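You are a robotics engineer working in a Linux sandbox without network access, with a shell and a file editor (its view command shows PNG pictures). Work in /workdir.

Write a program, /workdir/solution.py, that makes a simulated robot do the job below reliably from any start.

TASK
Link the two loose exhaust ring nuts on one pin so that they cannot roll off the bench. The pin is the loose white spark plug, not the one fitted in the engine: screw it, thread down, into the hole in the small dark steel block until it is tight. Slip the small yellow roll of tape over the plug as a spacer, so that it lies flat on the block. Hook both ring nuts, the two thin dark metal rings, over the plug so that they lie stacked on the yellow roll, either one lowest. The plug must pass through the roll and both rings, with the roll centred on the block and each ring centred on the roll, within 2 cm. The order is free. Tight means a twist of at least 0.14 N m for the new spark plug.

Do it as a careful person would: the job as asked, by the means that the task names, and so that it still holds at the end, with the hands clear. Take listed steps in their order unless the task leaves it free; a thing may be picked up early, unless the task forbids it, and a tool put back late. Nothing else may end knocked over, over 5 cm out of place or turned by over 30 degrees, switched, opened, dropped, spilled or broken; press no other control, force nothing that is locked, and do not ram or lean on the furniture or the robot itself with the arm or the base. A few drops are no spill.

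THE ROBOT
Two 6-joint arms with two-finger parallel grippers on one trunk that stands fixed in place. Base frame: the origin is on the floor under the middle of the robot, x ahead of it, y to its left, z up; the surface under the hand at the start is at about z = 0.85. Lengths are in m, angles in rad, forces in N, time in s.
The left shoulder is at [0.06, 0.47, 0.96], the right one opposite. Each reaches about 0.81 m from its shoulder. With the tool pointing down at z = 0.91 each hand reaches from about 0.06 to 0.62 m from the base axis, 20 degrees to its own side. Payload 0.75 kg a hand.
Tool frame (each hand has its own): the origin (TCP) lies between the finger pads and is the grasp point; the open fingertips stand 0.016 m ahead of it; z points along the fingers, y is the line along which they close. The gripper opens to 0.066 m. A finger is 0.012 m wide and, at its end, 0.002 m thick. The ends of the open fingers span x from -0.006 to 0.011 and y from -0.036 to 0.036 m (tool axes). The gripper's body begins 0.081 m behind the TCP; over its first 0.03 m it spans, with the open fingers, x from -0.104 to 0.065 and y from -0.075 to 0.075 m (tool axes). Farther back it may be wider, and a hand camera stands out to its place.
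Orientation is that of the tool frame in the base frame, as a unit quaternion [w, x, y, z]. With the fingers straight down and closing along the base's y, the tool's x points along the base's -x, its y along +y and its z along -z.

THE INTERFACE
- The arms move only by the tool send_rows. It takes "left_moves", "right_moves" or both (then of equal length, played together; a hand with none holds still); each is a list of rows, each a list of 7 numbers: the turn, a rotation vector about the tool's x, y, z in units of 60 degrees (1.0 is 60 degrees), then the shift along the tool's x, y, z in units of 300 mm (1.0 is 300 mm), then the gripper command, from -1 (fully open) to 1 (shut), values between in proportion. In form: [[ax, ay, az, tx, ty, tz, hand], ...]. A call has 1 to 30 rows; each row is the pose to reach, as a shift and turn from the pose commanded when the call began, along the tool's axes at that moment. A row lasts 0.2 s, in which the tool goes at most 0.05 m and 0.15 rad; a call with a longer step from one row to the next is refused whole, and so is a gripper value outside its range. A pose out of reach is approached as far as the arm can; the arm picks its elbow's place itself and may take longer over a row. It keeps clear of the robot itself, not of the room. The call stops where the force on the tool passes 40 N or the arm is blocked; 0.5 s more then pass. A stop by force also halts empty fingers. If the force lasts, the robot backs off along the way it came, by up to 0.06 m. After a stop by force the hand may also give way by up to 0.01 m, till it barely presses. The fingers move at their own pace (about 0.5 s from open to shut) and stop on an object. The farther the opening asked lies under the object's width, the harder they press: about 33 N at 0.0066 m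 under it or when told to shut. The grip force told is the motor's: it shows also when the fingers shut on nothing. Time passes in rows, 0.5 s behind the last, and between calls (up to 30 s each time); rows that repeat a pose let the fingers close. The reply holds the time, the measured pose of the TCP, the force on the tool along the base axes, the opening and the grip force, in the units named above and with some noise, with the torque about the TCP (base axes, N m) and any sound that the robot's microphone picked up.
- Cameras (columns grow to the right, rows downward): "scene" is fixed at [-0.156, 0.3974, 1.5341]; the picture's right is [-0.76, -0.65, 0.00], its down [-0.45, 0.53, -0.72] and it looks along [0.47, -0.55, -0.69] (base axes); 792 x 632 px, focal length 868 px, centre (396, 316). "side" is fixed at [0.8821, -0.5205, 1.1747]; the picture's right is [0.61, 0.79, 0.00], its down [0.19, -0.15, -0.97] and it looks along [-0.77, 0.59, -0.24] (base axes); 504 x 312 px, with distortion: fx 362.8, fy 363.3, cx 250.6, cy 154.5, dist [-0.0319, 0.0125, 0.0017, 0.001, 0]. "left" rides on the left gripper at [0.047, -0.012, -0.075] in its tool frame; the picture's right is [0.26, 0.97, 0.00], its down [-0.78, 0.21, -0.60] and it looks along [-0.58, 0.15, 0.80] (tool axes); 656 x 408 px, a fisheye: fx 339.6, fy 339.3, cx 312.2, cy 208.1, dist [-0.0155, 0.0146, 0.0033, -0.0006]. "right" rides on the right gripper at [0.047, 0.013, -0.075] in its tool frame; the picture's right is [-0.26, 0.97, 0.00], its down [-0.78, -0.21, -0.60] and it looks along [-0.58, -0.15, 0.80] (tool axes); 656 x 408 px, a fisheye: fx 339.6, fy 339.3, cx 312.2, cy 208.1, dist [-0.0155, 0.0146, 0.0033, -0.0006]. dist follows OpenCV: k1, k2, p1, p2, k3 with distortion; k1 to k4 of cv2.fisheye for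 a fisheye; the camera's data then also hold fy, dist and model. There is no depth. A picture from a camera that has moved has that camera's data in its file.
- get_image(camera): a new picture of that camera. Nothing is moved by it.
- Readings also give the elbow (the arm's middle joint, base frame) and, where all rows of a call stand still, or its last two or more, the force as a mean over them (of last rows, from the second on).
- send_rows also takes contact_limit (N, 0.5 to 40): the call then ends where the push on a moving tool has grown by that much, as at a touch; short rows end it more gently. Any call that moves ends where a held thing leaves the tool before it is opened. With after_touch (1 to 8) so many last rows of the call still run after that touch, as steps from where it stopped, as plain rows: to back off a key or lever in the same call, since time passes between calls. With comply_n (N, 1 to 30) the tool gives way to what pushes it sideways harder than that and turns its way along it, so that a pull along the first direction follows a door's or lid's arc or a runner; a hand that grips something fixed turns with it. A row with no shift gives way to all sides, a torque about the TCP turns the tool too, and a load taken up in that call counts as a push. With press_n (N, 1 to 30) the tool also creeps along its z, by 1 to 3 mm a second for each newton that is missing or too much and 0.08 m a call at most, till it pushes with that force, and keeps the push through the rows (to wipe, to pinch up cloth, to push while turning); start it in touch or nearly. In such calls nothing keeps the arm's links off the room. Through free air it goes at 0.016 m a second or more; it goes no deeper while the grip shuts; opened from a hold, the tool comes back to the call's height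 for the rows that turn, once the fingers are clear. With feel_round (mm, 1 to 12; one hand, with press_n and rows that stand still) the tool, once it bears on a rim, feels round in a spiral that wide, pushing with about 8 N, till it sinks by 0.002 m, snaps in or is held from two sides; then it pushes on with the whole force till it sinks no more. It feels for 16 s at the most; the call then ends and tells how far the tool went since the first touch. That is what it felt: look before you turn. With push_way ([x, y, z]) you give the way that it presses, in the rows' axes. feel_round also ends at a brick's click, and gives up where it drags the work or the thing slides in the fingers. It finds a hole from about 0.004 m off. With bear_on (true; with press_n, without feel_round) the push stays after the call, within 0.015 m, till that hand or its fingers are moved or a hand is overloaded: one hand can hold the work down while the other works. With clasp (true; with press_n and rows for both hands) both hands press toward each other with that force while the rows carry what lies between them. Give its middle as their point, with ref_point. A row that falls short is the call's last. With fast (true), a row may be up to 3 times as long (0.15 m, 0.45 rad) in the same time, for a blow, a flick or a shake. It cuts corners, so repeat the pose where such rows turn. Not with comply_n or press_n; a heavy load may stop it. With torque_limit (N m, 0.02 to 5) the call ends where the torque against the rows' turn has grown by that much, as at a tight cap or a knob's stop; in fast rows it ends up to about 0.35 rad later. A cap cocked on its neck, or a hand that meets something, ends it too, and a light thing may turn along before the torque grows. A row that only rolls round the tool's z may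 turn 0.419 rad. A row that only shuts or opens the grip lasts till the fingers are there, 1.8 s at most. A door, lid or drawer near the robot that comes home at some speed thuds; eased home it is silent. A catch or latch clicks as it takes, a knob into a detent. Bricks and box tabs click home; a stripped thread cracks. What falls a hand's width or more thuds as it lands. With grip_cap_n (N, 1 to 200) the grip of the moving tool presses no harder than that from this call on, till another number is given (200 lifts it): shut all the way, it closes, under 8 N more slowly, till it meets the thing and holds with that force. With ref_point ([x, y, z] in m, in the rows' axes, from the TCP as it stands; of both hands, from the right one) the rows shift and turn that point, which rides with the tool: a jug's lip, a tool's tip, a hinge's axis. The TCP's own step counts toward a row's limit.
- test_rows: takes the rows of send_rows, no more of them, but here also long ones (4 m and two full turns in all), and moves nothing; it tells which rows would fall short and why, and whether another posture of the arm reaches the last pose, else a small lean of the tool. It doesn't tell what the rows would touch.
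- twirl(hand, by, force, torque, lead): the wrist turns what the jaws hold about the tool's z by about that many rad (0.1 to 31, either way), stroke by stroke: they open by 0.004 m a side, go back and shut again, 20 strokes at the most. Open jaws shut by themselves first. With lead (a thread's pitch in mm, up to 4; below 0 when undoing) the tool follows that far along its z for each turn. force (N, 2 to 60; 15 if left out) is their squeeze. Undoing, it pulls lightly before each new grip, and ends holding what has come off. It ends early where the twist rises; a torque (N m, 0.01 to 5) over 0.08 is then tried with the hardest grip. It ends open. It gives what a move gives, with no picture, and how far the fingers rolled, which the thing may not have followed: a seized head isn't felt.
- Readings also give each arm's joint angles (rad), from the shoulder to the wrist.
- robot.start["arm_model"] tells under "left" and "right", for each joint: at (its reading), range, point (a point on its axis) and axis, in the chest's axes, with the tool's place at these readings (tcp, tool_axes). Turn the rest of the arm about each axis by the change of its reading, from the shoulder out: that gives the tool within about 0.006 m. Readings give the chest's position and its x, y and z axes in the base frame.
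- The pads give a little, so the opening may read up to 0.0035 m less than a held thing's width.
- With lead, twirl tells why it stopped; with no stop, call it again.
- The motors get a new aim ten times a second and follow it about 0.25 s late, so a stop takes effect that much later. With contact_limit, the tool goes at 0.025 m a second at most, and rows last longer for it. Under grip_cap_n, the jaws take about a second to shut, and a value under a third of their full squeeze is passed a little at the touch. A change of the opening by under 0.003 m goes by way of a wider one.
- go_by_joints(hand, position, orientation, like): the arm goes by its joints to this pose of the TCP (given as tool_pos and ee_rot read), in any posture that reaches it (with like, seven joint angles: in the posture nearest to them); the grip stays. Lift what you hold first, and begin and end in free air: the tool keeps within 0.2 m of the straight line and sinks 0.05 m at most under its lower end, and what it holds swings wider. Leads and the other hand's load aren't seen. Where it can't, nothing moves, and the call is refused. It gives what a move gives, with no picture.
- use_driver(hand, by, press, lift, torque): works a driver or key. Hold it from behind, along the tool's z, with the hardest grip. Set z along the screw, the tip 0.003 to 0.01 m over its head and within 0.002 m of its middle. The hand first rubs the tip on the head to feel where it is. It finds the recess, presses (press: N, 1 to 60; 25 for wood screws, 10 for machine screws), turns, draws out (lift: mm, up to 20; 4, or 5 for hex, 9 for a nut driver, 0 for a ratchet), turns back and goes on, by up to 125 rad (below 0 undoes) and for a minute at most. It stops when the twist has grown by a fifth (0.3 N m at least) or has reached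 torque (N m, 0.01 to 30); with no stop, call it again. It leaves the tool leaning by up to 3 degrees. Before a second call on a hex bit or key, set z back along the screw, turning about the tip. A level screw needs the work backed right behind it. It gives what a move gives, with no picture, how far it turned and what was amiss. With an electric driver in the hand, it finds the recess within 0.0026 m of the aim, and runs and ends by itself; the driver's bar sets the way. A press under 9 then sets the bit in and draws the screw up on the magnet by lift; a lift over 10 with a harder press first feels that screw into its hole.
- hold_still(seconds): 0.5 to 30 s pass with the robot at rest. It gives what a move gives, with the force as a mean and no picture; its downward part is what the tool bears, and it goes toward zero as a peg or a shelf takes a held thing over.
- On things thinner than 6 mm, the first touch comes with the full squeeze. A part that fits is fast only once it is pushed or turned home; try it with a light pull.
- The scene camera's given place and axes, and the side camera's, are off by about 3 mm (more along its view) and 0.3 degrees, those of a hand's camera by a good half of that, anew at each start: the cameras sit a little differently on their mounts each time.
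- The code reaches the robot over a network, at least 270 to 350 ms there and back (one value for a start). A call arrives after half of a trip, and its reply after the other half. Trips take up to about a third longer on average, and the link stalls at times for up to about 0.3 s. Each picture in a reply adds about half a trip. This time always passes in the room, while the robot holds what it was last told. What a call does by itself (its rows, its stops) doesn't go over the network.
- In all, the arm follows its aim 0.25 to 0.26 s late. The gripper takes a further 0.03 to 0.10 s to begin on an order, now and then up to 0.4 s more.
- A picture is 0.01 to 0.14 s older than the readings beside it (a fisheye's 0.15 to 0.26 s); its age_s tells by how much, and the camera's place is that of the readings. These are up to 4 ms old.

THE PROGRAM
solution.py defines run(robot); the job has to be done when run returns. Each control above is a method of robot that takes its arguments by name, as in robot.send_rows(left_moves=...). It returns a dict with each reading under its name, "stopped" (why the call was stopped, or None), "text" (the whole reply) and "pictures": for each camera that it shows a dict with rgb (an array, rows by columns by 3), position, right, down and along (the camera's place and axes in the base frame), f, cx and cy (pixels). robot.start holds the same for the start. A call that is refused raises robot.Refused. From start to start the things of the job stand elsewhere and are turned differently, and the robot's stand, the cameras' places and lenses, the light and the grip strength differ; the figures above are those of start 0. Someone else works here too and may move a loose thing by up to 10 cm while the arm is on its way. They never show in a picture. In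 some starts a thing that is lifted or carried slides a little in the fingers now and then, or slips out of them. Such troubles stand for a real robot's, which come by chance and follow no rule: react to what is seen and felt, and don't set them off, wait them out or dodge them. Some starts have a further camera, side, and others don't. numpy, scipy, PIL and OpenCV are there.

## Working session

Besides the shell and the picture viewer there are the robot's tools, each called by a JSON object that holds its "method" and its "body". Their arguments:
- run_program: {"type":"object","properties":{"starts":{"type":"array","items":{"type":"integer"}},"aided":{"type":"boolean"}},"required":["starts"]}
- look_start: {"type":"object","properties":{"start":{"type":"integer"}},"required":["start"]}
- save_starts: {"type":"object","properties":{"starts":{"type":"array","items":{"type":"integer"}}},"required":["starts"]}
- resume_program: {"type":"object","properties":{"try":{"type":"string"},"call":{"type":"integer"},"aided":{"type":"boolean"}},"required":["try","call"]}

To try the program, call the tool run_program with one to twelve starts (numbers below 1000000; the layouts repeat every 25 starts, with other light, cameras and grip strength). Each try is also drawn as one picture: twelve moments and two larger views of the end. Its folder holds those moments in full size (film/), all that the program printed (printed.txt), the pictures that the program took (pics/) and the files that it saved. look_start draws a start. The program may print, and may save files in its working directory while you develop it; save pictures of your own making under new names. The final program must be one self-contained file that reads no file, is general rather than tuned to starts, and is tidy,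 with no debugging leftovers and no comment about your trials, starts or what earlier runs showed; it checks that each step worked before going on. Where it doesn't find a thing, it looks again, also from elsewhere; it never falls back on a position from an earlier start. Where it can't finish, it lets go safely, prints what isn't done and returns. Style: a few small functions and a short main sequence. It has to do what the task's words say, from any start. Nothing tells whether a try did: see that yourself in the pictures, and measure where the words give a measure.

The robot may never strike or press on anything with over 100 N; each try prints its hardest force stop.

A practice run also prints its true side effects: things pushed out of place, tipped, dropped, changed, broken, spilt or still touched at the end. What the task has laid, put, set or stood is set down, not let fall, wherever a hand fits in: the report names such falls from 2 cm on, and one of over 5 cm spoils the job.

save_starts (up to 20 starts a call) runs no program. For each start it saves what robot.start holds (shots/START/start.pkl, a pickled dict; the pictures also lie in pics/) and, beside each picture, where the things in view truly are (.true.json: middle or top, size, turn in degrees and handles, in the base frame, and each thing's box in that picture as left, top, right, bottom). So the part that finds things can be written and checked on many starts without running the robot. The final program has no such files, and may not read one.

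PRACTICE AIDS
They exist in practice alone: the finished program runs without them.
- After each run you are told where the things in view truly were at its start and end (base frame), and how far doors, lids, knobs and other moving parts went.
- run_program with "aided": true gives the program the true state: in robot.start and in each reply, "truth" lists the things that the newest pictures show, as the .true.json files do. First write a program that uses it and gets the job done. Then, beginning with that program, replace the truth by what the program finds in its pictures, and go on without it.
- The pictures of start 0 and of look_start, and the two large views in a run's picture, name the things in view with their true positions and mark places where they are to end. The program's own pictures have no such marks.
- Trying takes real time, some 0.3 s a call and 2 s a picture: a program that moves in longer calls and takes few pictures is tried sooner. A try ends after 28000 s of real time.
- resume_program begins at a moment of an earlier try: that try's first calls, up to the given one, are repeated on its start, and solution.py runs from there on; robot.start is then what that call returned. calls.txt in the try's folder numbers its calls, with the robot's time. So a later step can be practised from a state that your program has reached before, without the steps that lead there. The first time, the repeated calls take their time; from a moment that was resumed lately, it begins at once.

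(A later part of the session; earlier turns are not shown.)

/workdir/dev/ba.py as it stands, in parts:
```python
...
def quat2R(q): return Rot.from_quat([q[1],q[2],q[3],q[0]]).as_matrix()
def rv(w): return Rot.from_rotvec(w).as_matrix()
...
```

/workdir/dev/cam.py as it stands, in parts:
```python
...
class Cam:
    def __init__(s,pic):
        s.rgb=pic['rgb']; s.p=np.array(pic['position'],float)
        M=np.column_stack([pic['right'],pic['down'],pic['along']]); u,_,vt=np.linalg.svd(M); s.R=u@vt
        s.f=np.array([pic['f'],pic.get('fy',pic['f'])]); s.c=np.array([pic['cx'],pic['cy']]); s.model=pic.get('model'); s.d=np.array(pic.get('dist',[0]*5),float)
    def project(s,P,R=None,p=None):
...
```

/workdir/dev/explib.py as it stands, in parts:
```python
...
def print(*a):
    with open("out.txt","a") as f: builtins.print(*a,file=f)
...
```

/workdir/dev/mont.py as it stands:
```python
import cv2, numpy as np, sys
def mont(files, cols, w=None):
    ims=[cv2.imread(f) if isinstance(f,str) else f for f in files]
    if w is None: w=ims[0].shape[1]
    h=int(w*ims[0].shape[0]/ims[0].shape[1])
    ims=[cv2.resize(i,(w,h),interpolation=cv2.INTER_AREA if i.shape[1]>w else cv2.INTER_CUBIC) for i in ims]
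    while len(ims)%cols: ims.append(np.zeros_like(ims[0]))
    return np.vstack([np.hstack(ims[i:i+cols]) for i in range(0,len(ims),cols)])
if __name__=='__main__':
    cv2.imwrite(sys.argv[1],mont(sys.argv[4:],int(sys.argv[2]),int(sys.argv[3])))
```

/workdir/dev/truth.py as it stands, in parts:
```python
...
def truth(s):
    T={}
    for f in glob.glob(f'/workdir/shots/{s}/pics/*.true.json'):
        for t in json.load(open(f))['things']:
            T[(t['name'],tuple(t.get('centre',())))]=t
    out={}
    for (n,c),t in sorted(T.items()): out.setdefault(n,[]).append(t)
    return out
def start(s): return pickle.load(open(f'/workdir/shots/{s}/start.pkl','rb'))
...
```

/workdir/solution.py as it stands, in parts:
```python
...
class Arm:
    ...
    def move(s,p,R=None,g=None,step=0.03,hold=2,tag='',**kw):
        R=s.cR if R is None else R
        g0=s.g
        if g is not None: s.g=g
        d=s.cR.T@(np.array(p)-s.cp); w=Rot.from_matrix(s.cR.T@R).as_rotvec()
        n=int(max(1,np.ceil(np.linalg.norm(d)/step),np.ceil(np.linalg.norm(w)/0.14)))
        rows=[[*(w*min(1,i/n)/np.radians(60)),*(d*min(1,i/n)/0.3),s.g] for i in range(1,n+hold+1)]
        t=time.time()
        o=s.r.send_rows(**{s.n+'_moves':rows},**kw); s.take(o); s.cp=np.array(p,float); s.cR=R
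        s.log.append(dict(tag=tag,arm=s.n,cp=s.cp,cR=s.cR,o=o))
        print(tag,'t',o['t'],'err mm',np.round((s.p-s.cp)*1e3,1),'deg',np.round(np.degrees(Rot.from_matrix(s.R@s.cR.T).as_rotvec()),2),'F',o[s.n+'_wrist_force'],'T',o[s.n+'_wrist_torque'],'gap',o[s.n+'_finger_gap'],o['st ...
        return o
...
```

```bash
cd /workdir/dev; cat > an3.py <<'E'
from ba import *
from truth import start
def fk(m,q,chest=np.array([0,0,0.96])):
    R=np.eye(3); t=np.zeros(3)
    for k in range(7):
        a=np.array(m['axis'][k],float)
        if not a.any(): continue
        Q=rv(a/np.linalg.norm(a)*(q[k]-m['at'][k])); c=np.array(m['point'][k])
        t=t+R@(c-Q@c); R=R@Q
    u,_,vt=np.linalg.svd(np.array(m['tool_axes']).T)
    return R@(u@vt), R@m['tcp']+t+chest
for run,s in (('005_start11',11),('005_start17',17)):
    D=pickle.load(open(f'true_{run}.pkl','rb')); M=start(s)['arm_model']
    for arm in ('right','left'):
        d=[x for x in D if x[0]==arm]; m=M[arm]
        print(run,arm,'fk check',np.round(np.abs([fk(m,x[1][arm+'_joint angles'])[1]-x[1][arm+'_tool_pos'] for x in d]).max(0)*1e3,2))
        for name,use in (('joints',[0,1,2,3,4,5]),('+cam',[0,1,2,3,4,5,6,7,8,9,10,11]),('+base t',range(15)),('+base R',range(18))):
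            use=list(use)
            def res(xx):
                x=np.zeros(18); x[use]=xx; out=[]
                for _,o,Rt,pt,Rc,pc in d:
                    q=np.array(o[arm+'_joint angles']); R0,p0=fk(m,q); q[[0,1,3,4,5,6]]+=x[:6]; R1,p1=fk(m,q)
                    tR=quat2R(o[arm+'_ee_rot']); tp=np.array(o[arm+'_tool_pos'])
                    dR=rv(x[15:18])@R1@R0.T; p=tp+p1-p0+x[12:15]; p=p+np.cross(x[15:18],p-[0.35,0,0.85])
                    Rp=dR@tR@rv(x[6:9])@tR.T@Rc; pp=p+dR@(pc-tp+tR@x[9:12])
                    out.append(np.r_[np.degrees(Rot.from_matrix(Rt@Rp.T).as_rotvec())*3,(pt-pp)*1e3])
                return np.r_[np.ravel(out),xx*1]
            r=least_squares(res,np.zeros(len(use)),loss='soft_l1',f_scale=0.5,x_scale=0.01); e=r.fun[:-len(use)].reshape(-1,6)/[3,3,3,1,1,1]
            x=np.zeros(18); x[use]=r.x
            print('  ',name,'rms',np.round(e.std(0),2),'j',np.round(np.degrees(x[:6]),2),'camR',np.round(np.degrees(x[6:9]),2),'camt',np.round(x[9:12]*1e3,1),'base',np.round(x[12:15]*1e3,1),np.round(np.degrees(x[15:]),2))
        if arm=='right' and s==11: print(np.round(e,2))
E
python3 an3.py
```

```text
005_start11 right fk check [0.51 0.69 0.66]
   joints rms [0.25 0.18 0.19 2.65 1.09 0.55] j [ 2.37  0.84 -0.74 -4.    0.25  6.74] camR [0. 0. 0.] camt [0. 0. 0.] base [0. 0. 0.] [0. 0. 0.]
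   +cam rms [0.27 0.17 0.15 2.41 0.92 0.48] j [ 2.49  0.58 -0.62 -3.91  0.46 12.78] camR [ 0.06 -0.14 -5.95] camt [-0.8 -4.6  1.4] base [0. 0. 0.] [0. 0. 0.]
   +base t rms [0.06 0.07 0.05 0.17 0.33 0.46] j [ 1.05 -0.07 -0.53 -3.96  0.93  3.52] camR [ 0.   -0.1   1.85] camt [-2.3  1.5 -1.1] base [-3.7  9.6 -6.5] [0. 0. 0.]
   +base R rms [0.05 0.03 0.03 0.2  0.28 0.32] j [ 0.9  -0.16 -0.49 -3.71  0.87  2.71] camR [-0.01 -0.09  2.6 ] camt [-2.6  2.1 -0.9] base [-4.1  9.  -7.8] [-0.27 -0.08  0.12]
[[ 0.04 -0.07  0.04  0.13  0.11 -0.55]
 [ 0.03  0.01  0.02  0.1   0.12  0.2 ]
 [ 0.02 -0.01 -0.01 -0.08 -0.07 -0.06]
 [ 0.05 -0.1  -0.01 -0.34  0.19 -0.27]
 [-0.03  0.    0.01 -0.06  0.19  0.05]
 [-0.03  0.02 -0.02  0.16  0.24  0.16]
 [ 0.02  0.    0.01  0.09 -0.01 -0.18]
 [ 0.08  0.01 -0.01 -0.03 -0.09 -0.02]
 [-0.03  0.02  0.02  0.2   0.27 -0.08]
 [-0.01 -0.02  0.03  0.04  0.35 -0.12]
 [-0.02 -0.07  0.06 -0.09  0.23  0.43]
 [ 0.11  0.   -0.05  0.29  0.53  0.86]
 [ 0.08  0.02  0.    0.14 -0.26 -0.27]
 [ 0.01  0.02  0.   -0.08  0.16  0.46]
 [ 0.04  0.02 -0.03 -0.48 -0.39 -0.15]
 [-0.03  0.01 -0.09 -0.43  0.06  0.19]
 [-0.03 -0.01  0.03  0.04 -0.19 -0.2 ]
 [-0.08  0.01  0.03  0.16 -0.49 -0.55]
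 [-0.08  0.05 -0.02  0.07 -0.34  0.07]
 [-0.07 -0.01 -0.04 -0.02 -0.38  0.2 ]
 [-0.   -0.04 -0.02 -0.05 -0.36  0.08]]
005_start11 left fk check [0.62 0.67 0.43]
   joints rms [0.16 0.13 0.14 0.39 0.84 0.43] j [-0.58 -0.32  0.17  1.01  0.96 -2.3 ] camR [0. 0. 0.] camt [0. 0. 0.] base [0. 0. 0.] [0. 0. 0.]
   +cam rms [0.07 0.07 0.05 0.3  0.61 0.48] j [-0.57 -0.38  0.04  1.2   1.26 -3.48] camR [-0.12 -0.28 -1.13] camt [-0.5 -0.6  1.3] base [0. 0. 0.] [0. 0. 0.]
   +base t rms [0.05 0.06 0.05 0.17 0.23 0.29] j [-0.38  0.05 -0.79  1.21  1.6  -3.24] camR [-0.16 -0.23 -1.03] camt [-0.9 -0.5 -0.7] base [ 0.2  3.2 -3.1] [0. 0. 0.]
   +base R rms [0.05 0.06 0.05 0.15 0.19 0.3 ] j [ 1.6   0.07 -0.76  1.04  1.66 -4.41] camR [-0.2  -0.24 -2.24] camt [-1.1 -1.5 -0.5] base [16.  11.9 -2.5] [-0.18  0.13  1.97]
005_start17 right fk check [0.4  0.59 0.66]
   joints rms [0.13 0.14 0.1  1.68 0.63 0.46] j [ 2.04  0.83 -0.26 -4.32 -0.47  4.  ] camR [0. 0. 0.] camt [0. 0. 0.] base [0. 0. 0.] [0. 0. 0.]
   +cam rms [0.1  0.09 0.05 1.28 0.42 0.34] j [ 2.06  0.55 -0.44 -4.39  0.05 25.07] camR [ -0.15   0.01 -21.08] camt [  0.9 -16.8   3.1] base [0. 0. 0.] [0. 0. 0.]
   +base t rms [0.05 0.08 0.03 0.23 0.33 0.28] j [ 1.48 -0.06 -0.07 -4.43  0.26 -1.84] camR [-0.2  -0.    5.25] camt [-2.2  4.9  1.6] base [-0.   5.1 -3.9] [0. 0. 0.]
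   +base R rms [0.04 0.04 0.03 0.21 0.29 0.25] j [ 1.52 -0.4  -0.2  -4.32  0.28 -5.08] camR [-0.2  -0.02  8.44] camt [-3.3  7.4  1.6] base [-0.4  3.6 -8.3] [-0.37  0.29 -0.06]
005_start17 left fk check [1.02 0.53 0.46]
   joints rms [0.12 0.14 0.13 1.24 0.71 0.44] j [-0.5  -0.15  0.62  0.86  0.19 -5.35] camR [0. 0. 0.] camt [0. 0. 0.] base [0. 0. 0.] [0. 0. 0.]
   +cam rms [0.04 0.07 0.05 0.18 0.09 0.37] j [-0.37  0.06  0.    1.02  0.7   1.87] camR [-0.12 -0.23  7.13] camt [2.3 7.9 1.5] base [0. 0. 0.] [0. 0. 0.]
   +base t rms [0.04 0.07 0.05 0.19 0.09 0.37] j [-0.39  0.05  0.02  1.02  0.69  2.08] camR [-0.11 -0.23  7.36] camt [2.3 8.1 1.6] base [-0.2 -0.2  0.1] [0. 0. 0.]
   +base R rms [0.03 0.07 0.05 0.19 0.08 0.37] j [-0.31 -0.36 -0.01  1.08  0.71  1.89] camR [-0.08 -0.24  7.22] camt [2.2 7.9 1.4] base [ 0.5  1.4 -4.2] [0.43 0.14 0.12]
```

```bash
cd /workdir/dev; cat > kin.py <<'E'
from ba import *
J6=[0,1,3,4,5,6]
def fk(m,q,chest=np.array([0,0,0.96]),jac=False):
    R=np.eye(3); t=np.zeros(3); ax=[]; pt=[]
    for k,qk in zip(J6,q):
        a=np.array(m['axis'][k],float); a/=np.linalg.norm(a); c=np.array(m['point'][k])
        ax.append(R@a); pt.append(R@c+t+chest)
        Q=rv(a*(qk-m['at'][k])); t=t+R@(c-Q@c); R=R@Q
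    u,_,vt=np.linalg.svd(np.array(m['tool_axes']).T)
    p=R@m['tcp']+t+chest; R=R@(u@vt)
    if jac: return R,p,np.array([np.r_[a,np.cross(a,p-c)] for a,c in zip(ax,pt)]).T
    return R,p
def ik(m,R,p,q):
    q=np.array(q,float)
    for _ in range(20):
        R1,p1,J=fk(m,q,jac=True); e=np.r_[Rot.from_matrix(R@R1.T).as_rotvec(),p-p1]
        q+=np.linalg.solve(J.T@J+1e-7*np.eye(6),J.T@e)
    return q
E
cat > an4.py <<'E'
from kin import *
from truth import start
for run,s in (('005_start11',11),('004_start28',28)):
    log=pickle.load(open(f'../runs/{run}/log.pkl','rb')); M=start(s)['arm_model']; prev=None
    for l in log:
        o=l['o']
        if l['arm']!='right' or 't' not in o: continue
        q0=np.array(o['right_joint angles'])[J6]
        q=ik(M['right'],quat2R(o['right_ee_rot']),o['right_tool_pos'],q0); qc=ik(M['right'],l['cR'],l['cp'],q0)
        print(l['tag'].ljust(5),'move',np.round((q-prev)*1e3).astype(int) if prev is not None else '', 'cmd-meas mrad',np.round((qc-q)*1e3,1)); prev=q
E
python3 an4.py
```

```text
      move  cmd-meas mrad [13.5 -7.1  6.5 -7.7  4.1 10.7]
a     move [ 124  669 -386    1 -281  120] cmd-meas mrad [  7.   14.8 -10.2  -8.9  -3.6   8.2]
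b     move [   2   22  258   -1 -294    2] cmd-meas mrad [ 4.6 11.3  9.3 -7.5 -6.4  6. ]
c     move [ -61  143 -178   -1   41  -63] cmd-meas mrad [ 1.5  8.2 -4.3 -6.8  4.5  4.6]
d     move [-227  -98  166    4  -38 -228] cmd-meas mrad [  0.9 -23.3   7.2 -10.8  -5.8   5.2]
e     move [286 -21  22  -1  -5 288] cmd-meas mrad [  6.5 -13.   -0.8  -9.4  -4.1   8.5]
f     move [    0    -1     0     1     1 -1038] cmd-meas mrad [  6.7 -12.2  -0.2 -11.2  -5.    0.2]
g     move [    2    -1    -1    -3    -1 -1044] cmd-meas mrad [  4.3 -11.8   1.3  -8.2  -4.8  -2.9]
g2    move [    0    -2     2     0    -4 -1054] cmd-meas mrad [  4.2 -10.    0.1  -7.8  -1.8   3.9]
g3    move [   0   -1   -1    1    1 2088] cmd-meas mrad [ 4.4 -8.9  0.3 -8.7 -1.  10.7]
h     move [   1   -1    0   -1    0 2097] cmd-meas mrad [ 3.2 -8.4  0.8 -6.3 -2.2  7.3]
i     move [ 113 -152  234 -254 -329 -818] cmd-meas mrad [  5.1 -21.    9.4 -11.6  -8.1  -0.5]
j     move [ 134 -102  230 -474 -245  458] cmd-meas mrad [  6.7 -16.8   9.5 -16.2  -4.8  10.3]
k     move [-311  386 -640  852  833 -758] cmd-meas mrad [ 0.8  8.1 -4.1 -3.1  1.3  4.8]
l     move [  60  -68  280 -118 -410   66] cmd-meas mrad [  6.9 -25.9   8.9 -12.6  -8.8  13.5]
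m     move [-117  221 -534    1  288 -113] cmd-meas mrad [  6.7   1.5   6.2 -13.4  -7.9   9.6]
n     move [  27  -99  261  150 -544 -818] cmd-meas mrad [  0.7 -29.2   4.1  -9.8  -7.1  -0.2]
o     move [ 384 -102   74 -165  426 1225] cmd-meas mrad [  4.4 -22.6   1.3   1.5   4.2  12.1]
p     move [ 134  251 -419    0  145  136] cmd-meas mrad [ 3.4 12.4 -8.3  1.2  1.5  9.4]
q     move [    2     4    -7    -1     6 -1032] cmd-meas mrad [ 1.7  8.8 -1.6  1.9 -3.7 -5.5]
r     move [  -3 -167  478   26 -629  -23] cmd-meas mrad [ -2.  -25.2   8.7  -2.7 -10.4  -0. ]
s     move [-76   2 -48 219  91 870] cmd-meas mrad [-4.5 11.3 -0.2  8.1 -1.8 -1.3]
      move [-483 -892  229 -230  946 -363] cmd-meas mrad [ 21.5   0.9 -12.7 -12.3   6.2  15.2]
a     move  cmd-meas mrad [-6.5 -5.9  8.4 -3.2 -5.6 -6.4]
b     move [  -8   21  192    2 -226   -7] cmd-meas mrad [  1.1  10.2  11.2  -5.1 -11.2   0.4]
c     move [ -39  158 -178   -1   29  -41] cmd-meas mrad [-1.8  2.6  0.7 -3.9 -2.1 -0.8]
d     move [-153  -12   50    1  -13 -152] cmd-meas mrad [ -3.  -25.4   2.8  -5.5  -0.9  -3.6]
e     move [ 190 -111  132   -2  -23  190] cmd-meas mrad [  3.8 -25.1   6.6  -3.4  -3.7   2.8]
f     move [    2    -8     4     1    -3 -1038] cmd-meas mrad [  2.2 -17.4   2.7  -5.4  -0.6  -5.2]
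g     move [    0    -1     1     0    -1 -1053] cmd-meas mrad [  1.9 -16.4   1.9  -5.5  -0.8   0.7]
g2    move [   0   -1    1    1   -1 1044] cmd-meas mrad [  1.9 -14.5  -0.   -5.8   1.2   3.5]
h     move [   0    0   -1    1    2 2094] cmd-meas mrad [  1.4 -15.3   1.6  -5.5  -1.6   2.9]
i     move [  81 -190  244 -176 -367 -875] cmd-meas mrad [  1.7 -17.6   5.6  -2.5  -4.1  -5.8]
j     move [ 109 -137  242 -437 -329  443] cmd-meas mrad [  1.3 -15.8   9.6  -7.  -10.6   1.9]
k     move [-230  464 -654  683  958 -670] cmd-meas mrad [ -1.5   9.6 -10.4  -2.    6.8   5.1]
l     move [  35  -58  292  -71 -461   48] cmd-meas mrad [  6.6 -20.    3.   -4.3  -0.6  10.6]
m     move [ -80  272 -621    1  330  -79] cmd-meas mrad [ 1.   8.5 -9.6 -5.9  2.5  3.9]
n     move [ -110  -179   354   319  -476 -1037] cmd-meas mrad [ -1.7 -26.7   8.8  -1.7  -7.9  -5.2]
o     move [ 233 -289  275 -321  325 1162] cmd-meas mrad [  8.  -17.2   2.8  -3.    6.9   8.8]
g-0.5 move [ 1 -1  2  0 -1  1] cmd-meas mrad [  6.9 -16.6   1.1  -3.    8.    7.8]
g0    move [-1 -1  1  3  1  0] cmd-meas mrad [  7.7 -16.    0.1  -5.7   7.3   7.4]
g0.5  move [ 3 -2  2 -5  0  4] cmd-meas mrad [  4.9 -14.2  -1.4  -1.1   7.5   3.2]
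g0.7  move [-1  0  0  3  1 -2] cmd-meas mrad [  5.8 -13.9  -1.8  -3.8   6.3   4.9]
g1    move [ 0 -1  1  2 -1 -1] cmd-meas mrad [  6.2 -13.   -2.7  -5.7   7.1   5.9]
```

```bash
cd /workdir/dev; cat > an5.py <<'E'
from kin import *
from truth import start,truth
# dev-only height map from all scene cameras (bench frame: plug at origin)
cams=[]
for s in range(40):
    st=start(s); off=np.array(truth(s)['new spark plug'][0]['centre']); off[2]=0
    for n in ('scene',):
        c=Cam(st['pictures'][n]); c.p=c.p-off; c.s=s; cams.append(c)
# upper shelf edge: print rays
for s,uvs in ((1,[(30,235),(300,105),(480,15)]),(8,[(20,600),(190,300),(330,60)])):
    c=cams[s]; print(s,c.p,c.R[:,2])
D=pickle.load(open('true_005_start11.pkl','rb'))
log=pickle.load(open('../runs/005_start11/log.pkl','rb'))
pics=[b['o']['pictures'][b['arm']] for b in log if b['arm'] in b['o'].get('pictures',{})]
from mont import mont
cv2.imwrite('m1.png',mont([cv2.cvtColor(pics[i]['rgb'],cv2.COLOR_RGB2BGR) for i in (21,22,23,27,28,29)],3,656))
E
python3 an5.py; python3 mont.py m2.png 2 900 ../shots/3/pics/000_scene.png ../shots/6/pics/000_scene.png
```

```text
1 [-0.6211  0.5655  1.9139] [ 0.48604527 -0.4332082  -0.75900636]
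8 [-0.1685  1.0235  1.7242] [ 0.06550776 -0.78183546 -0.6200339 ]
```

View /workdir/dev/m1.png

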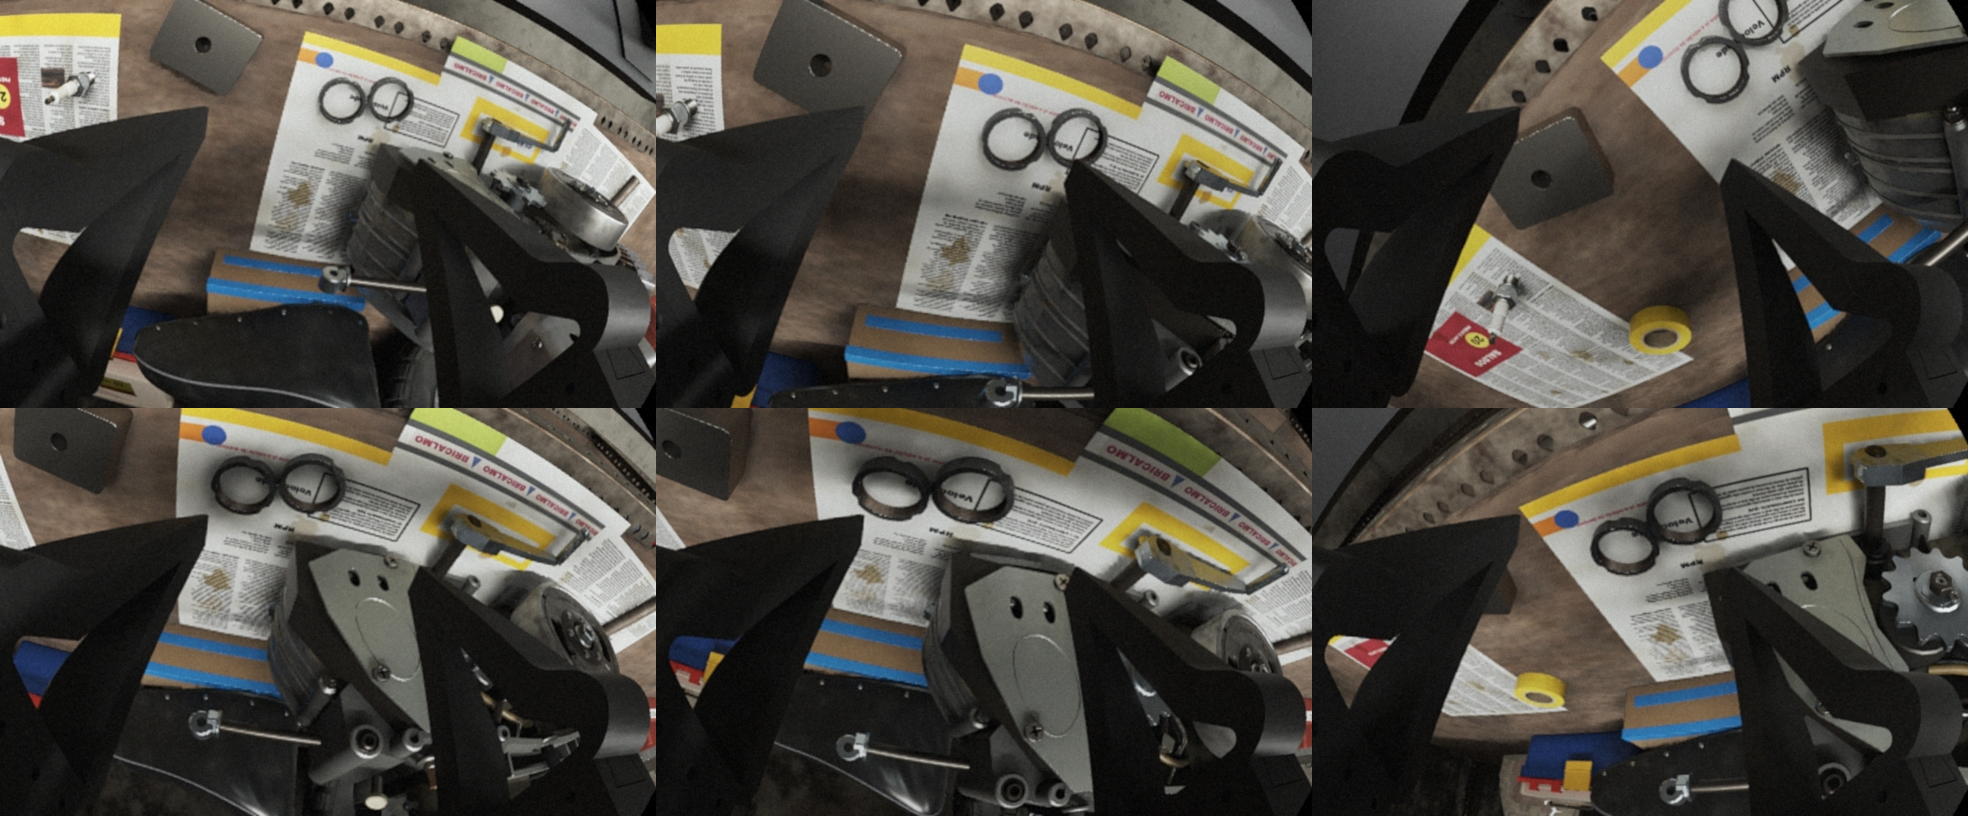

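View /workdir/dev/m2.png

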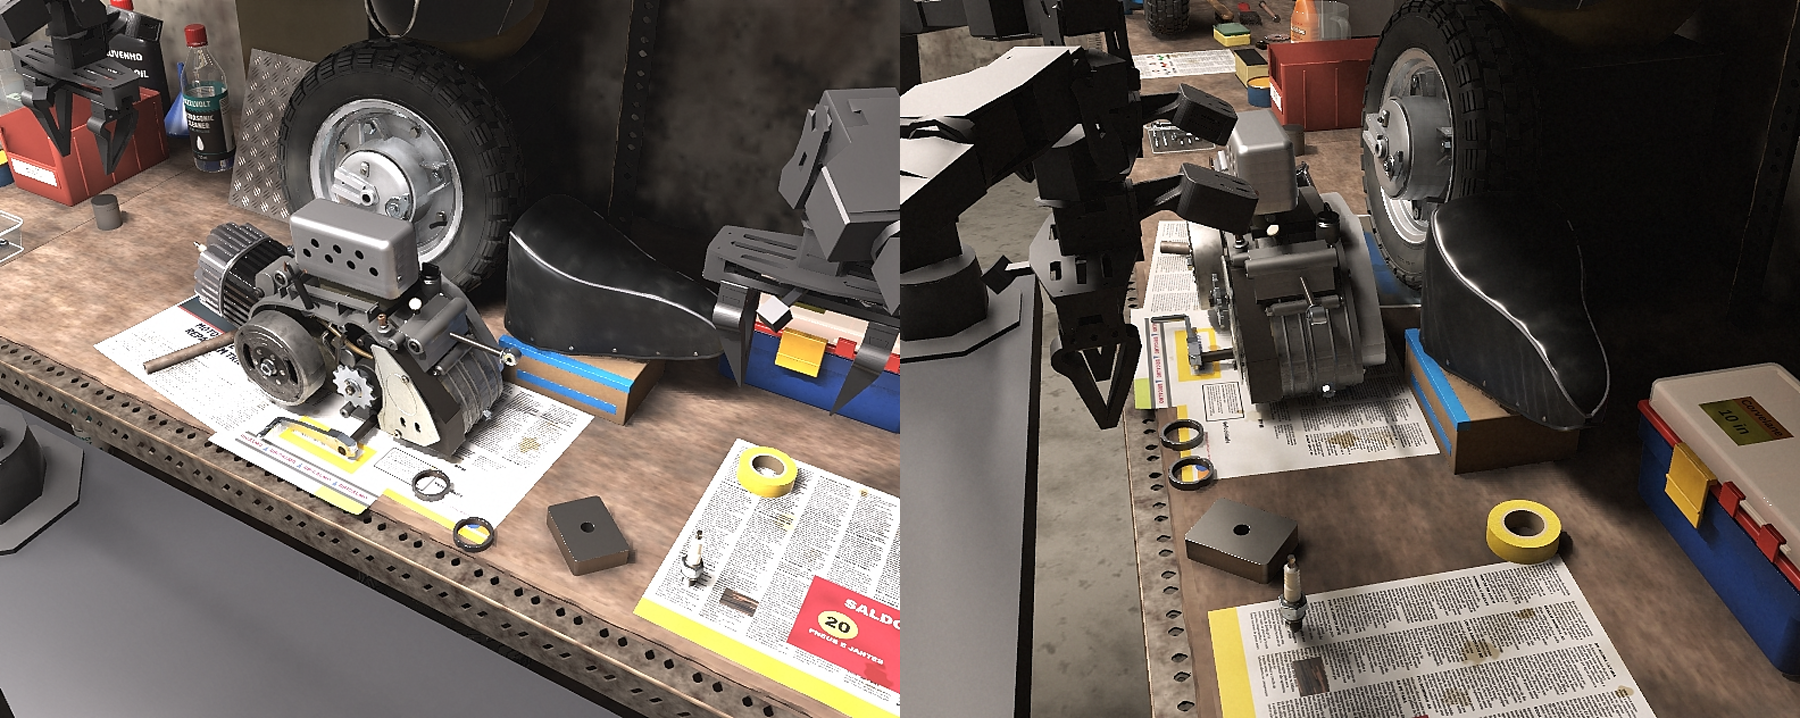

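```bash
cd /workdir/dev; cat > an6.py <<'E'
from kin import *
import time
D=pickle.load(open('true_005_start11.pkl','rb'))
log=pickle.load(open('../runs/005_start11/log.pkl','rb'))
pics=[b['o']['pictures'][b['arm']] for b in log if b['arm'] in b['o'].get('pictures',{})]
cams=[]
for p,d in zip(pics,D):
    c=Cam(p); c.R,c.p=d[2],d[3]; c.arm=d[0]; cams.append(c)
def fingermask(c):
    m=np.zeros(c.rgb.shape[:2],np.uint8)
    P=[np.array([[0,255],[200,152],[216,185],[178,408],[0,408]]),np.array([[405,98],[656,110],[656,408],[505,408],[405,135]])]
    if c.arm=='left': P=[np.c_[624-p[:,0],p[:,1]]+0 for p in P]; P[0][[0,4],0]=656; P[1][[1,2],0]=0
    cv2.fillPoly(m,P,1); return cv2.dilate(m,np.ones((15,15)))
def norm(c):
    g=cv2.GaussianBlur(cv2.cvtColor(c.rgb,cv2.COLOR_RGB2GRAY).astype(np.float32),(0,0),1.0)
    g[fingermask(c)>0]=np.nan
    return g
def sweep(ref,others):
    u,v=np.meshgrid(np.arange(0,656,2.),np.arange(0,408,2.)); rays=ref.ray(np.stack([u,v],-1)).astype(np.float32)
    a=norm(ref)[::2,::2]; G=[norm(o) for o in others]; box=lambda x:cv2.blur(np.nan_to_num(x),(7,7))
    ma=box(a); va=box(a*a)-ma*ma
    ds=1/np.linspace(1/0.12,1/0.6,70); S=[]
    for d in ds:
        P=ref.p+rays*d; sc=[]
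        for o,g in zip(others,G):
            uv=o.project(P).astype(np.float32); b=cv2.remap(g,uv[...,0],uv[...,1],cv2.INTER_LINEAR,borderValue=np.nan)
            mb=box(b); n=(box(a*b)-ma*mb)/np.sqrt((va+4)*(box(b*b)-mb*mb+4))
            sc.append(np.where(box(np.isnan(a+b).astype(np.float32))>0.01,0,n))
        S.append(np.sort(sc,0)[-2:].mean(0))
    S=np.array(S); k=S.argmax(0); best=S.max(0)
    S2=np.where(abs(np.arange(70)[:,None,None]-k)<=3,-1,S).max(0)
    ok=(best>0.75)&(best-S2>0.15)
    return (ref.p+rays*ds[k][...,None])[ok]
t=time.time()
P=np.vstack([sweep(cams[21],[cams[22],cams[27],cams[26],cams[29]]),sweep(cams[27],[cams[22],cams[21],cams[28],cams[29]]),sweep(cams[0],[cams[1],cams[2],cams[16],cams[14]]),sweep(cams[17],[cams[16],cams[18],cams[19],cams[20]])])
print(time.time()-t,len(P))
P=P-[0.34,-0.15,0]
H=np.zeros((400,350),np.float32)
i=((0.55-P[:,1])/0.002).astype(int); j=((P[:,0]+0.15)/0.002).astype(int); ok=(i>=0)&(i<400)&(j>=0)&(j<350)
np.maximum.at(H,(i[ok],j[ok]),P[ok,2])
im=cv2.applyColorMap(np.clip((H-0.84)/0.28*255,0,255).astype(np.uint8),cv2.COLORMAP_JET); im[H==0]=0
im=cv2.resize(im,None,fx=2.5,fy=2.5,interpolation=cv2.INTER_NEAREST)
for x in np.arange(-0.1,0.5,0.1): cv2.line(im,(int((x+.15)*1250),0),(int((x+.15)*1250),1000),(90,90,90)); cv2.putText(im,'%.1f'%x,(int((x+.15)*1250),15),0,0.5,(255,255,255))
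for y in np.arange(-0.2,0.55,0.1): cv2.line(im,(0,int((.55-y)*1250)),(900,int((.55-y)*1250)),(90,90,90)); cv2.putText(im,'%.1f'%y,(0,int((.55-y)*1250)),0,0.5,(255,255,255))
cv2.imwrite('m1.png',im)
E
python3 an6.py
```

```text
5.399961471557617 38069
```

View /workdir/dev/m1.png

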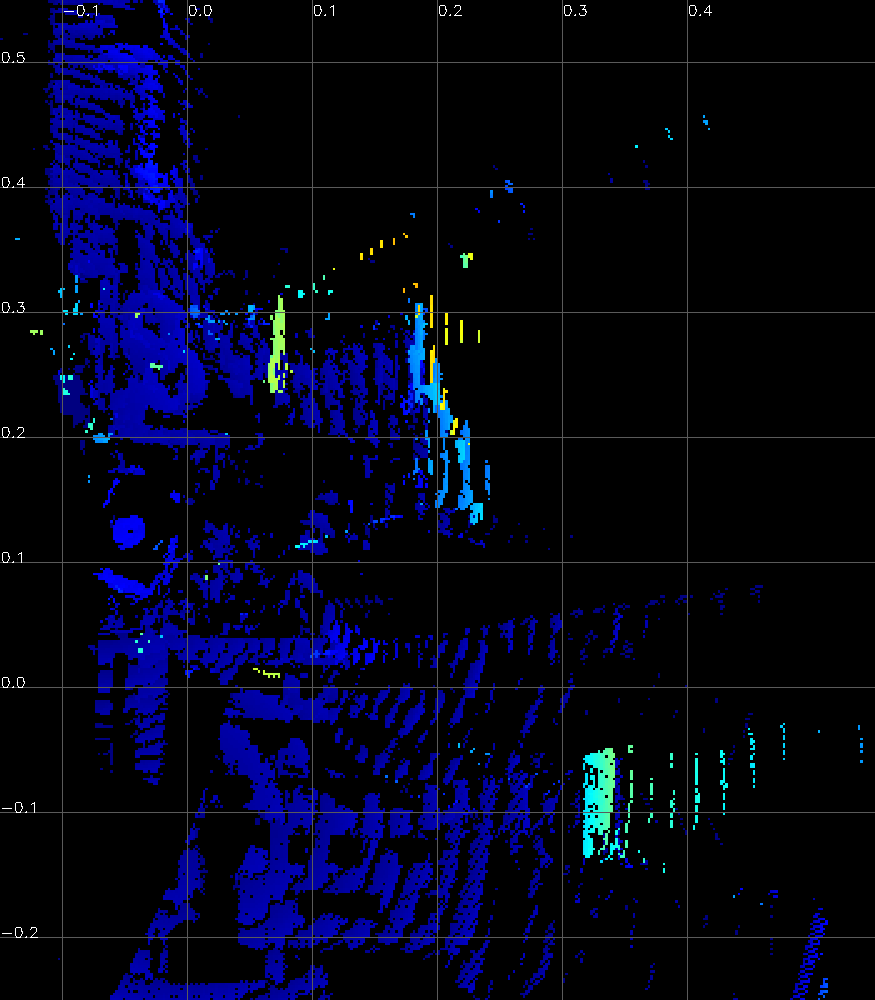

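```bash
cd /workdir/dev; cat > p1_core.py <<'E'
import cv2
import numpy as np
from scipy.optimize import least_squares
from scipy.spatial.transform import Rotation

BENCH = 0.85
PAPER = BENCH + 0.0005
UP = np.array([0.0, 0.0, 1.0])
JAW = 0.066
JOINTS = [0, 1, 3, 4, 5, 6]
FRICTION = np.array([2.5, 15.0, 7.0, 3.0, 5.0, 4.0]) * 1e-3
ERROR_SIZE = np.repeat([0.05, 0.008, 0.004, 0.003, 0.002], [6, 3, 3, 3, 3])


# ---------------------------------------------------------------- geometry

def turn(vector):
    return Rotation.from_rotvec(vector).as_matrix()


def turn_vector(matrix):
    return Rotation.from_matrix(matrix).as_rotvec()


def unit(v):
    return v / np.linalg.norm(v, axis=-1, keepdims=True)


def apply(matrix, v):
    return (matrix @ v[..., None])[..., 0]


def attitude(heading, lean):
    """Tool axes for fingers that point down, leaning toward the heading (degrees)."""
    return Rotation.from_euler("ZY", [heading, 180 - lean], degrees=True).as_matrix()


# ---------------------------------------------------------------- arm

class Arm:
    """One arm, moved by where it truly is: its readings corrected by self.error."""

    def __init__(self, robot, side):
        self.robot, self.side = robot, side
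        model = robot.start["arm_model"][side]
        chest = np.array(robot.start["chest position"])
        self.at, self.range, axes, points = (np.array(model[k])[JOINTS] for k in ("at", "range", "axis", "point"))
        self.axes, self.points, self.tcp = unit(axes), points + chest, model["tcp"] + chest
        self.tool = turn(turn_vector(np.transpose(model["tool_axes"])))
        self.shoulder = self.points[1]
        self.error = np.zeros(len(ERROR_SIZE))
        self.read(robot.start)
        self.command, self.bias, self.opening = self.q.copy(), np.zeros(6), JAW
        axes, place = camera_frame(robot.start["pictures"][side])
        self.mount = self.tool.T @ axes, self.tool.T @ (place - self.tcp)

    def chain(self, q, error):
        """Tool axes, TCP and Jacobian at joint readings q (one set or many)."""
        R = turn(error[9:12])
        t = self.shoulder - R @ self.shoulder + error[6:9]
        axes, points = [], []
        for k in range(6):
            axes.append(R @ self.axes[k])
            points.append(R @ self.points[k] + t)
            R = R @ turn(np.multiply.outer(q[..., k] + error[k] - self.at[k], self.axes[k]))
            t = points[k] - R @ self.points[k]
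        p = R @ self.tcp + t
        columns = [np.concatenate(np.broadcast_arrays(a, np.cross(a, p - c)), -1) for a, c in zip(axes, points)]
        return R @ self.tool, p, np.stack(columns, -1)

    def pose(self, q=None):
        return self.chain(self.q if q is None else q, self.error)[:2]

    def nominal(self, q):
        return self.chain(q, 0 * self.error)[:2]

    def solve(self, R, p, q, error=None):
        """Joint readings near q that bring the tool to R, p (one pose or many)."""
        q = np.zeros(np.shape(p)[:-1] + (6,)) + q
        for _ in range(40):
            R1, p1, J = self.chain(q, self.error if error is None else error)
            miss = np.concatenate([turn_vector(R @ R1.swapaxes(-1, -2)), p - p1], -1)
            if abs(miss).max() < 1e-5:
                break
            Jt = J.swapaxes(-1, -2)
            step = np.linalg.solve(Jt @ J + 1e-5 * np.eye(6), Jt @ miss[..., None])[..., 0]
            q = q + step / np.maximum(1, abs(step).max(-1, keepdims=True) / 0.4)
        return q

    def read(self, reply):
        self.reply, self.gap = reply, reply[self.side + "_finger_gap"]
        q = np.array(reply[self.side + "_joint angles"])[JOINTS]
        _, p, J = self.chain(q, 0 * self.error)
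        J = J[3:]
        self.q = q + J.T @ np.linalg.solve(J @ J.T + 0.02 * np.eye(3), reply[self.side + "_tool_pos"] - p)

    def follow(self, path, opening=None, rest=2, **limits):
        """Run through joint positions, each command leading its joint by that joint's friction."""
        self.opening = self.opening if opening is None else opening
        q, way = self.q, np.zeros(6)
        lead = np.clip((self.command - self.bias - q) / FRICTION, -1, 1)
        commands = []
        for target in path:
            going = abs(target - q) > 6e-4
            way = np.where(going, np.sign(target - q), way)
            lead = np.where(going, way, lead)
            commands.append(target + self.bias + lead * FRICTION)
            q = np.where(going, target, q)
        commands += commands[-1:] * rest
        while commands:
            stopped = self.send(commands[:30], limits)
            commands = commands[30:]
            if stopped:
                self.command, self.bias = self.q.copy(), np.zeros(6)
                return stopped
        offset = self.command - self.q
        held = np.clip(self.bias, offset - FRICTION, offset + FRICTION)
        self.bias = np.where(way != 0, offset - way * FRICTION, held)

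    def send(self, commands, limits):
        R0, p0 = self.nominal(self.command)
        R, p = self.nominal(np.array(commands))
        grip = np.full((len(p), 1), np.clip(1 - 2 * self.opening / JAW, -1, 1))
        rows = np.hstack([turn_vector(R0.T @ R) / np.radians(60), (p - p0) @ R0 / 0.3, grip])
        self.read(self.robot.send_rows(**{self.side + "_moves": rows.tolist()}, **limits))
        self.command = commands[-1]
        return self.reply["stopped"]

    def line(self, R, p, step=0.03):
        """Joint positions along the straight way from here to R, p."""
        R0, p0 = self.pose()
        w = turn_vector(R @ R0.T)
        n = int(max(np.linalg.norm(p - p0) / step, np.linalg.norm(w) / 0.08)) + 1
        path = [self.q]
        for s in np.arange(1, n + 1) / n:
            path.append(self.solve(turn(w * s) @ R0, p0 + (p - p0) * s, path[-1]))
        return path[1:]

    def move(self, R, p, step=0.03, **more):
        return self.follow(self.line(R, np.asarray(p), step), **more)

    def settle(self, R, p, within=0.0006, tries=5):
        """Move to R, p and correct what friction leaves; tells whether it got there."""
        for _ in range(tries):
            self.move(R, p)
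            R1, p1 = self.pose()
            if np.linalg.norm(p1 - p) < within and np.linalg.norm(turn_vector(R1 @ R.T)) < 12 * within:
                return True
        return False

    def look(self):
        return Shot(self, self.robot.get_image(camera=self.side)["pictures"][self.side])

    def camera(self, q, error):
        R, p, _ = self.chain(q, error)
        return R @ turn(error[12:15]) @ self.mount[0], p + R @ (self.mount[1] + error[15:18])


# ---------------------------------------------------------------- pictures

def camera_frame(picture):
    axes = np.column_stack([picture["right"], picture["down"], picture["along"]])
    return turn(turn_vector(axes)), np.array(picture["position"], float)


class Shot:
    """A picture from a hand's fisheye camera, with the place it was taken from."""

    def __init__(self, arm, picture):
        self.arm, self.rgb, self.gap = arm, picture["rgb"], arm.gap
        self.focal = np.array([picture["f"], picture["fy"]])
        self.centre = np.array([picture["cx"], picture["cy"]])
        self.dist = np.r_[np.array(picture["dist"])[::-1], 1]
        axes, place = camera_frame(picture)
        R = axes @ arm.mount[0].T
        self.q = arm.solve(R, place - R @ arm.mount[1], arm.q, 0 * arm.error)
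        self.place()

    def place(self):
        self.R, self.p = self.arm.camera(self.q, self.arm.error)

    def pixels(self, points):
        v = (points - self.p) @ self.R
        r = np.hypot(v[..., 0], v[..., 1]) + 1e-12
        angle = np.arctan2(r, v[..., 2])
        return v[..., :2] * (angle * np.polyval(self.dist, angle ** 2) / r)[..., None] * self.focal + self.centre

    def sample(self, image, points, outside=0):
        """The image's values where the points (rows by columns by 3) show in this picture."""
        uv = self.pixels(points).astype(np.float32)
        return cv2.remap(image, uv[..., 0], uv[..., 1], cv2.INTER_LINEAR, borderValue=(outside,) * 4)


def bench_grid(low, high, step, z):
    x, y = np.meshgrid(np.arange(low[0], high[0], step), np.arange(low[1], high[1], step))
    return np.stack([x, y, np.full_like(x, z)], -1)


# ---------------------------------------------------------------- calibration

def bench_marks(shot):
    """Spots of print and grain on the bench: their places, their rays in the camera, their looks."""
    step, low = 0.0008, shot.p[:2] - 0.3
    flat = shot.sample(cv2.cvtColor(shot.rgb, cv2.COLOR_RGB2GRAY), bench_grid(low, low + 0.6, step, PAPER))
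    keys, looks = cv2.SIFT_create(2000, contrastThreshold=0.015).detectAndCompute(flat, None)
    places = np.array([[*(low + step * np.array(k.pt)), PAPER] for k in keys]).reshape(-1, 3)
    return places, unit((places - shot.p) @ shot.R), looks


def common_marks(a, b):
    """The rays, in each of two pictures, of the marks that both show flat on the bench."""
    pairs = cv2.BFMatcher().knnMatch(a[2], b[2], k=2) if min(len(a[0]), len(b[0])) > 1 else []
    i, j = np.array([(m.queryIdx, m.trainIdx) for m, n in pairs if m.distance < 0.8 * n.distance], int).reshape(-1, 2).T
    near = np.linalg.norm(a[0][i] - b[0][j], axis=1) < 0.08
    i, j = i[near], j[near]
    flat = cv2.findHomography(a[0][i, :2], b[0][j, :2], cv2.RANSAC, 0.001)[1] if len(i) > 15 else None
    keep = np.flatnonzero(flat) if flat is not None and flat.sum() > 15 else np.zeros(0, int)
    keep = keep[::len(keep) // 50 + 1]
    return a[1][i[keep]], b[1][j[keep]]


def calibrate(arms, shots):
    """Fit the arms' errors so that all pictures agree on the bench; tells the misfit in pixels."""
    marks = [bench_marks(s) for s in shots]
    links = [(i, j, *common_marks(marks[i], marks[j])) for i in range(len(shots)) for j in range(i)]
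    first, second = (np.concatenate([np.full(len(link[2]), link[k]) for link in links]) for k in (0, 1))
    ray1, ray2 = (np.concatenate([link[k] for link in links]) for k in (2, 3))
    joints = np.array([s.q for s in shots])

    def misfit(x):
        R, p = np.zeros((len(shots), 3, 3)), np.zeros((len(shots), 3))
        for arm, error in zip(arms, x.reshape(len(arms), -1) * ERROR_SIZE):
            own = np.array([s.arm is arm for s in shots])
            R[own], p[own] = arm.camera(joints[own], error)
        ray = apply(R[first], ray1)
        mark = p[first] + ray * ((PAPER - p[first, 2]) / ray[:, 2])[:, None]
        return (unit(mark - p[second]) - apply(R[second], ray2)) * shots[0].focal[0]

    x = np.concatenate([arm.error / ERROR_SIZE for arm in arms])
    for scale in (20, 3, 1, 0.6, 0.6):
        weight = 1 / np.sqrt(1 + (misfit(x) ** 2).sum(1, keepdims=True) / scale ** 2)
        x = least_squares(lambda x: np.r_[(misfit(x) * weight).ravel(), x], x, max_nfev=3).x
    for arm, error in zip(arms, x.reshape(len(arms), -1) * ERROR_SIZE):
        arm.error = error
    for shot in shots:
        shot.place()
    return np.median(np.linalg.norm(misfit(x), axis=1)), len(first)
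E
sed -i 's/^        self.error = np.zeros(len(ERROR_SIZE))/        self.error = np.zeros(len(ERROR_SIZE))/' p1_core.py
cat > devwrap.py <<'E'

# ---- practice-only recorder
import pickle as _pk, builtins as _b, traceback as _tb, time as _time
def say(*a):
    with open("out.txt","a") as f: _b.print(*a,file=f)
class _Rec:
    def __init__(s,r): s._r=r; s.start=r.start; s.Refused=r.Refused; s.log=[('start',{},r.start)]
    def __getattr__(s,n):
        def f(**k):
            o=getattr(s._r,n)(**k); s.log.append((n,k,o)); return o
        return f
_run=run
def run(robot):
    np.set_printoptions(suppress=True,linewidth=200)
    r=_Rec(robot); t=_time.time()
    try: _run(r)
    except Exception: say(_tb.format_exc()); raise
    finally:
        say('real time',_time.time()-t); _pk.dump(r.log,open('log.pkl','wb'))
E
cat > e1.py <<'E'
def find(o,name): return [np.array(t['centre']) for t in o['truth'] if t['name']==name]
SURVEY={'right':[(0.24,-0.34,1.10,0,0),(0.29,-0.29,1.10,0,0),(0.24,-0.23,1.10,0,0),(0.29,-0.17,1.09,0,0),(0.24,-0.11,1.09,0,0),(0.27,-0.05,1.07,0,0),
                 (0.31,-0.12,1.03,45,25),(0.31,-0.22,1.03,100,0),(0.31,-0.22,1.03,40,-15),(0.31,-0.22,1.03,-55,0),(0.28,-0.24,1.02,0,30)],
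        'left':[(0.24,0.27,1.12,0,0),(0.28,0.21,1.11,0,0),(0.24,0.15,1.10,0,0),(0.28,0.09,1.08,0,0),(0.24,0.03,1.07,0,0),
                 (0.30,0.04,1.03,-45,25),(0.29,0.10,1.05,-100,0),(0.29,0.10,1.06,-40,-10),(0.26,0.10,1.07,45,0),(0.26,0.12,1.03,0,30)]}
PARK={'right':(0.2,-0.4,1.12),'left':(0.16,0.36,1.16)}
def rep(a,R,p,tag=''):
    R1,p1=a.pose(); say(tag,'t',a.reply['t'],'miss',np.round((p1-p)*1e3,2),np.round(np.degrees(turn_vector(R1@R.T)),2),'bias',np.round(a.bias*1e3,1),'q',np.round(a.q,2),a.reply['stopped'])
def survey(robot):
    L,A=Arm(robot,'left'),Arm(robot,'right'); shots=[]
    A.move(attitude(0,0),PARK['right'])
    for a in (L,A):
        for x,y,z,h,l in SURVEY[a.side]:
            a.move(attitude(h,l),(x,y,z)); rep(a,attitude(h,l),(x,y,z)); shots.append(a.look())
        if a is L: a.move(attitude(0,0),PARK[a.side])
    t=_time.time(); say(calibrate([L,A],shots),_time.time()-t)
    for a in (L,A): say(a.side,np.round(np.degrees(a.error[:6]),2),np.round(a.error[6:9]*1e3,1),np.round(np.degrees(a.error[9:15]),2),np.round(a.error[15:]*1e3,1))
    return L,A,shots
def run(robot):
    L,A,shots=survey(robot)
    plug,block,tape=(find(robot.start,n)[0] for n in('new spark plug','spark plug stand','insulating tape'))
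    def visit(a,c,poses):
        for h,l,back,up in poses:
            R=attitude(h,l); p=np.array([c[0],c[1],up])-back*np.array([np.cos(np.radians(h)),np.sin(np.radians(h)),0])
            for k in range(3):
                a.move(R,p); rep(a,R,p,'  '*k)
            a.look()
    visit(A,plug,[(30,20,0,1.0),(30,20,0,0.96),(30,0,0,0.955),(-30,20,0,0.955),(30,35,0.02,0.95),(30,35,0.04,0.92),(30,35,0.04,0.97)])
    visit(A,block,[(45,20,0,0.99),(45,20,0,0.95),(45,20,0,0.92),(0,20,0,0.98)])
    visit(A,tape,[(25,25,0,0.98),(25,25,0,0.92),(25,25,0,0.90),(25,25,0,1.0)])
    A.move(attitude(0,0),PARK['right'])
    for r in find(robot.start,'exhaust ring nut'):
        visit(L,r,[(-50,30,0,1.0),(-50,30,0,0.93),(-50,30,0,0.89),(-50,30,0,0.98)])
E
python3 - <<'E'
import re
s=open('/workdir/dev/p1_core.py').read()
exec(s); print(attitude(0,0).round(2),attitude(30,20).round(2))
E
cat p1_core.py e1.py devwrap.py > ../solution.py
```

```text
[[-1.  0.  0.]
 [ 0.  1.  0.]
 [-0.  0. -1.]] [[-0.81 -0.5   0.3 ]
 [-0.47  0.87  0.17]
 [-0.34  0.   -0.94]]
```

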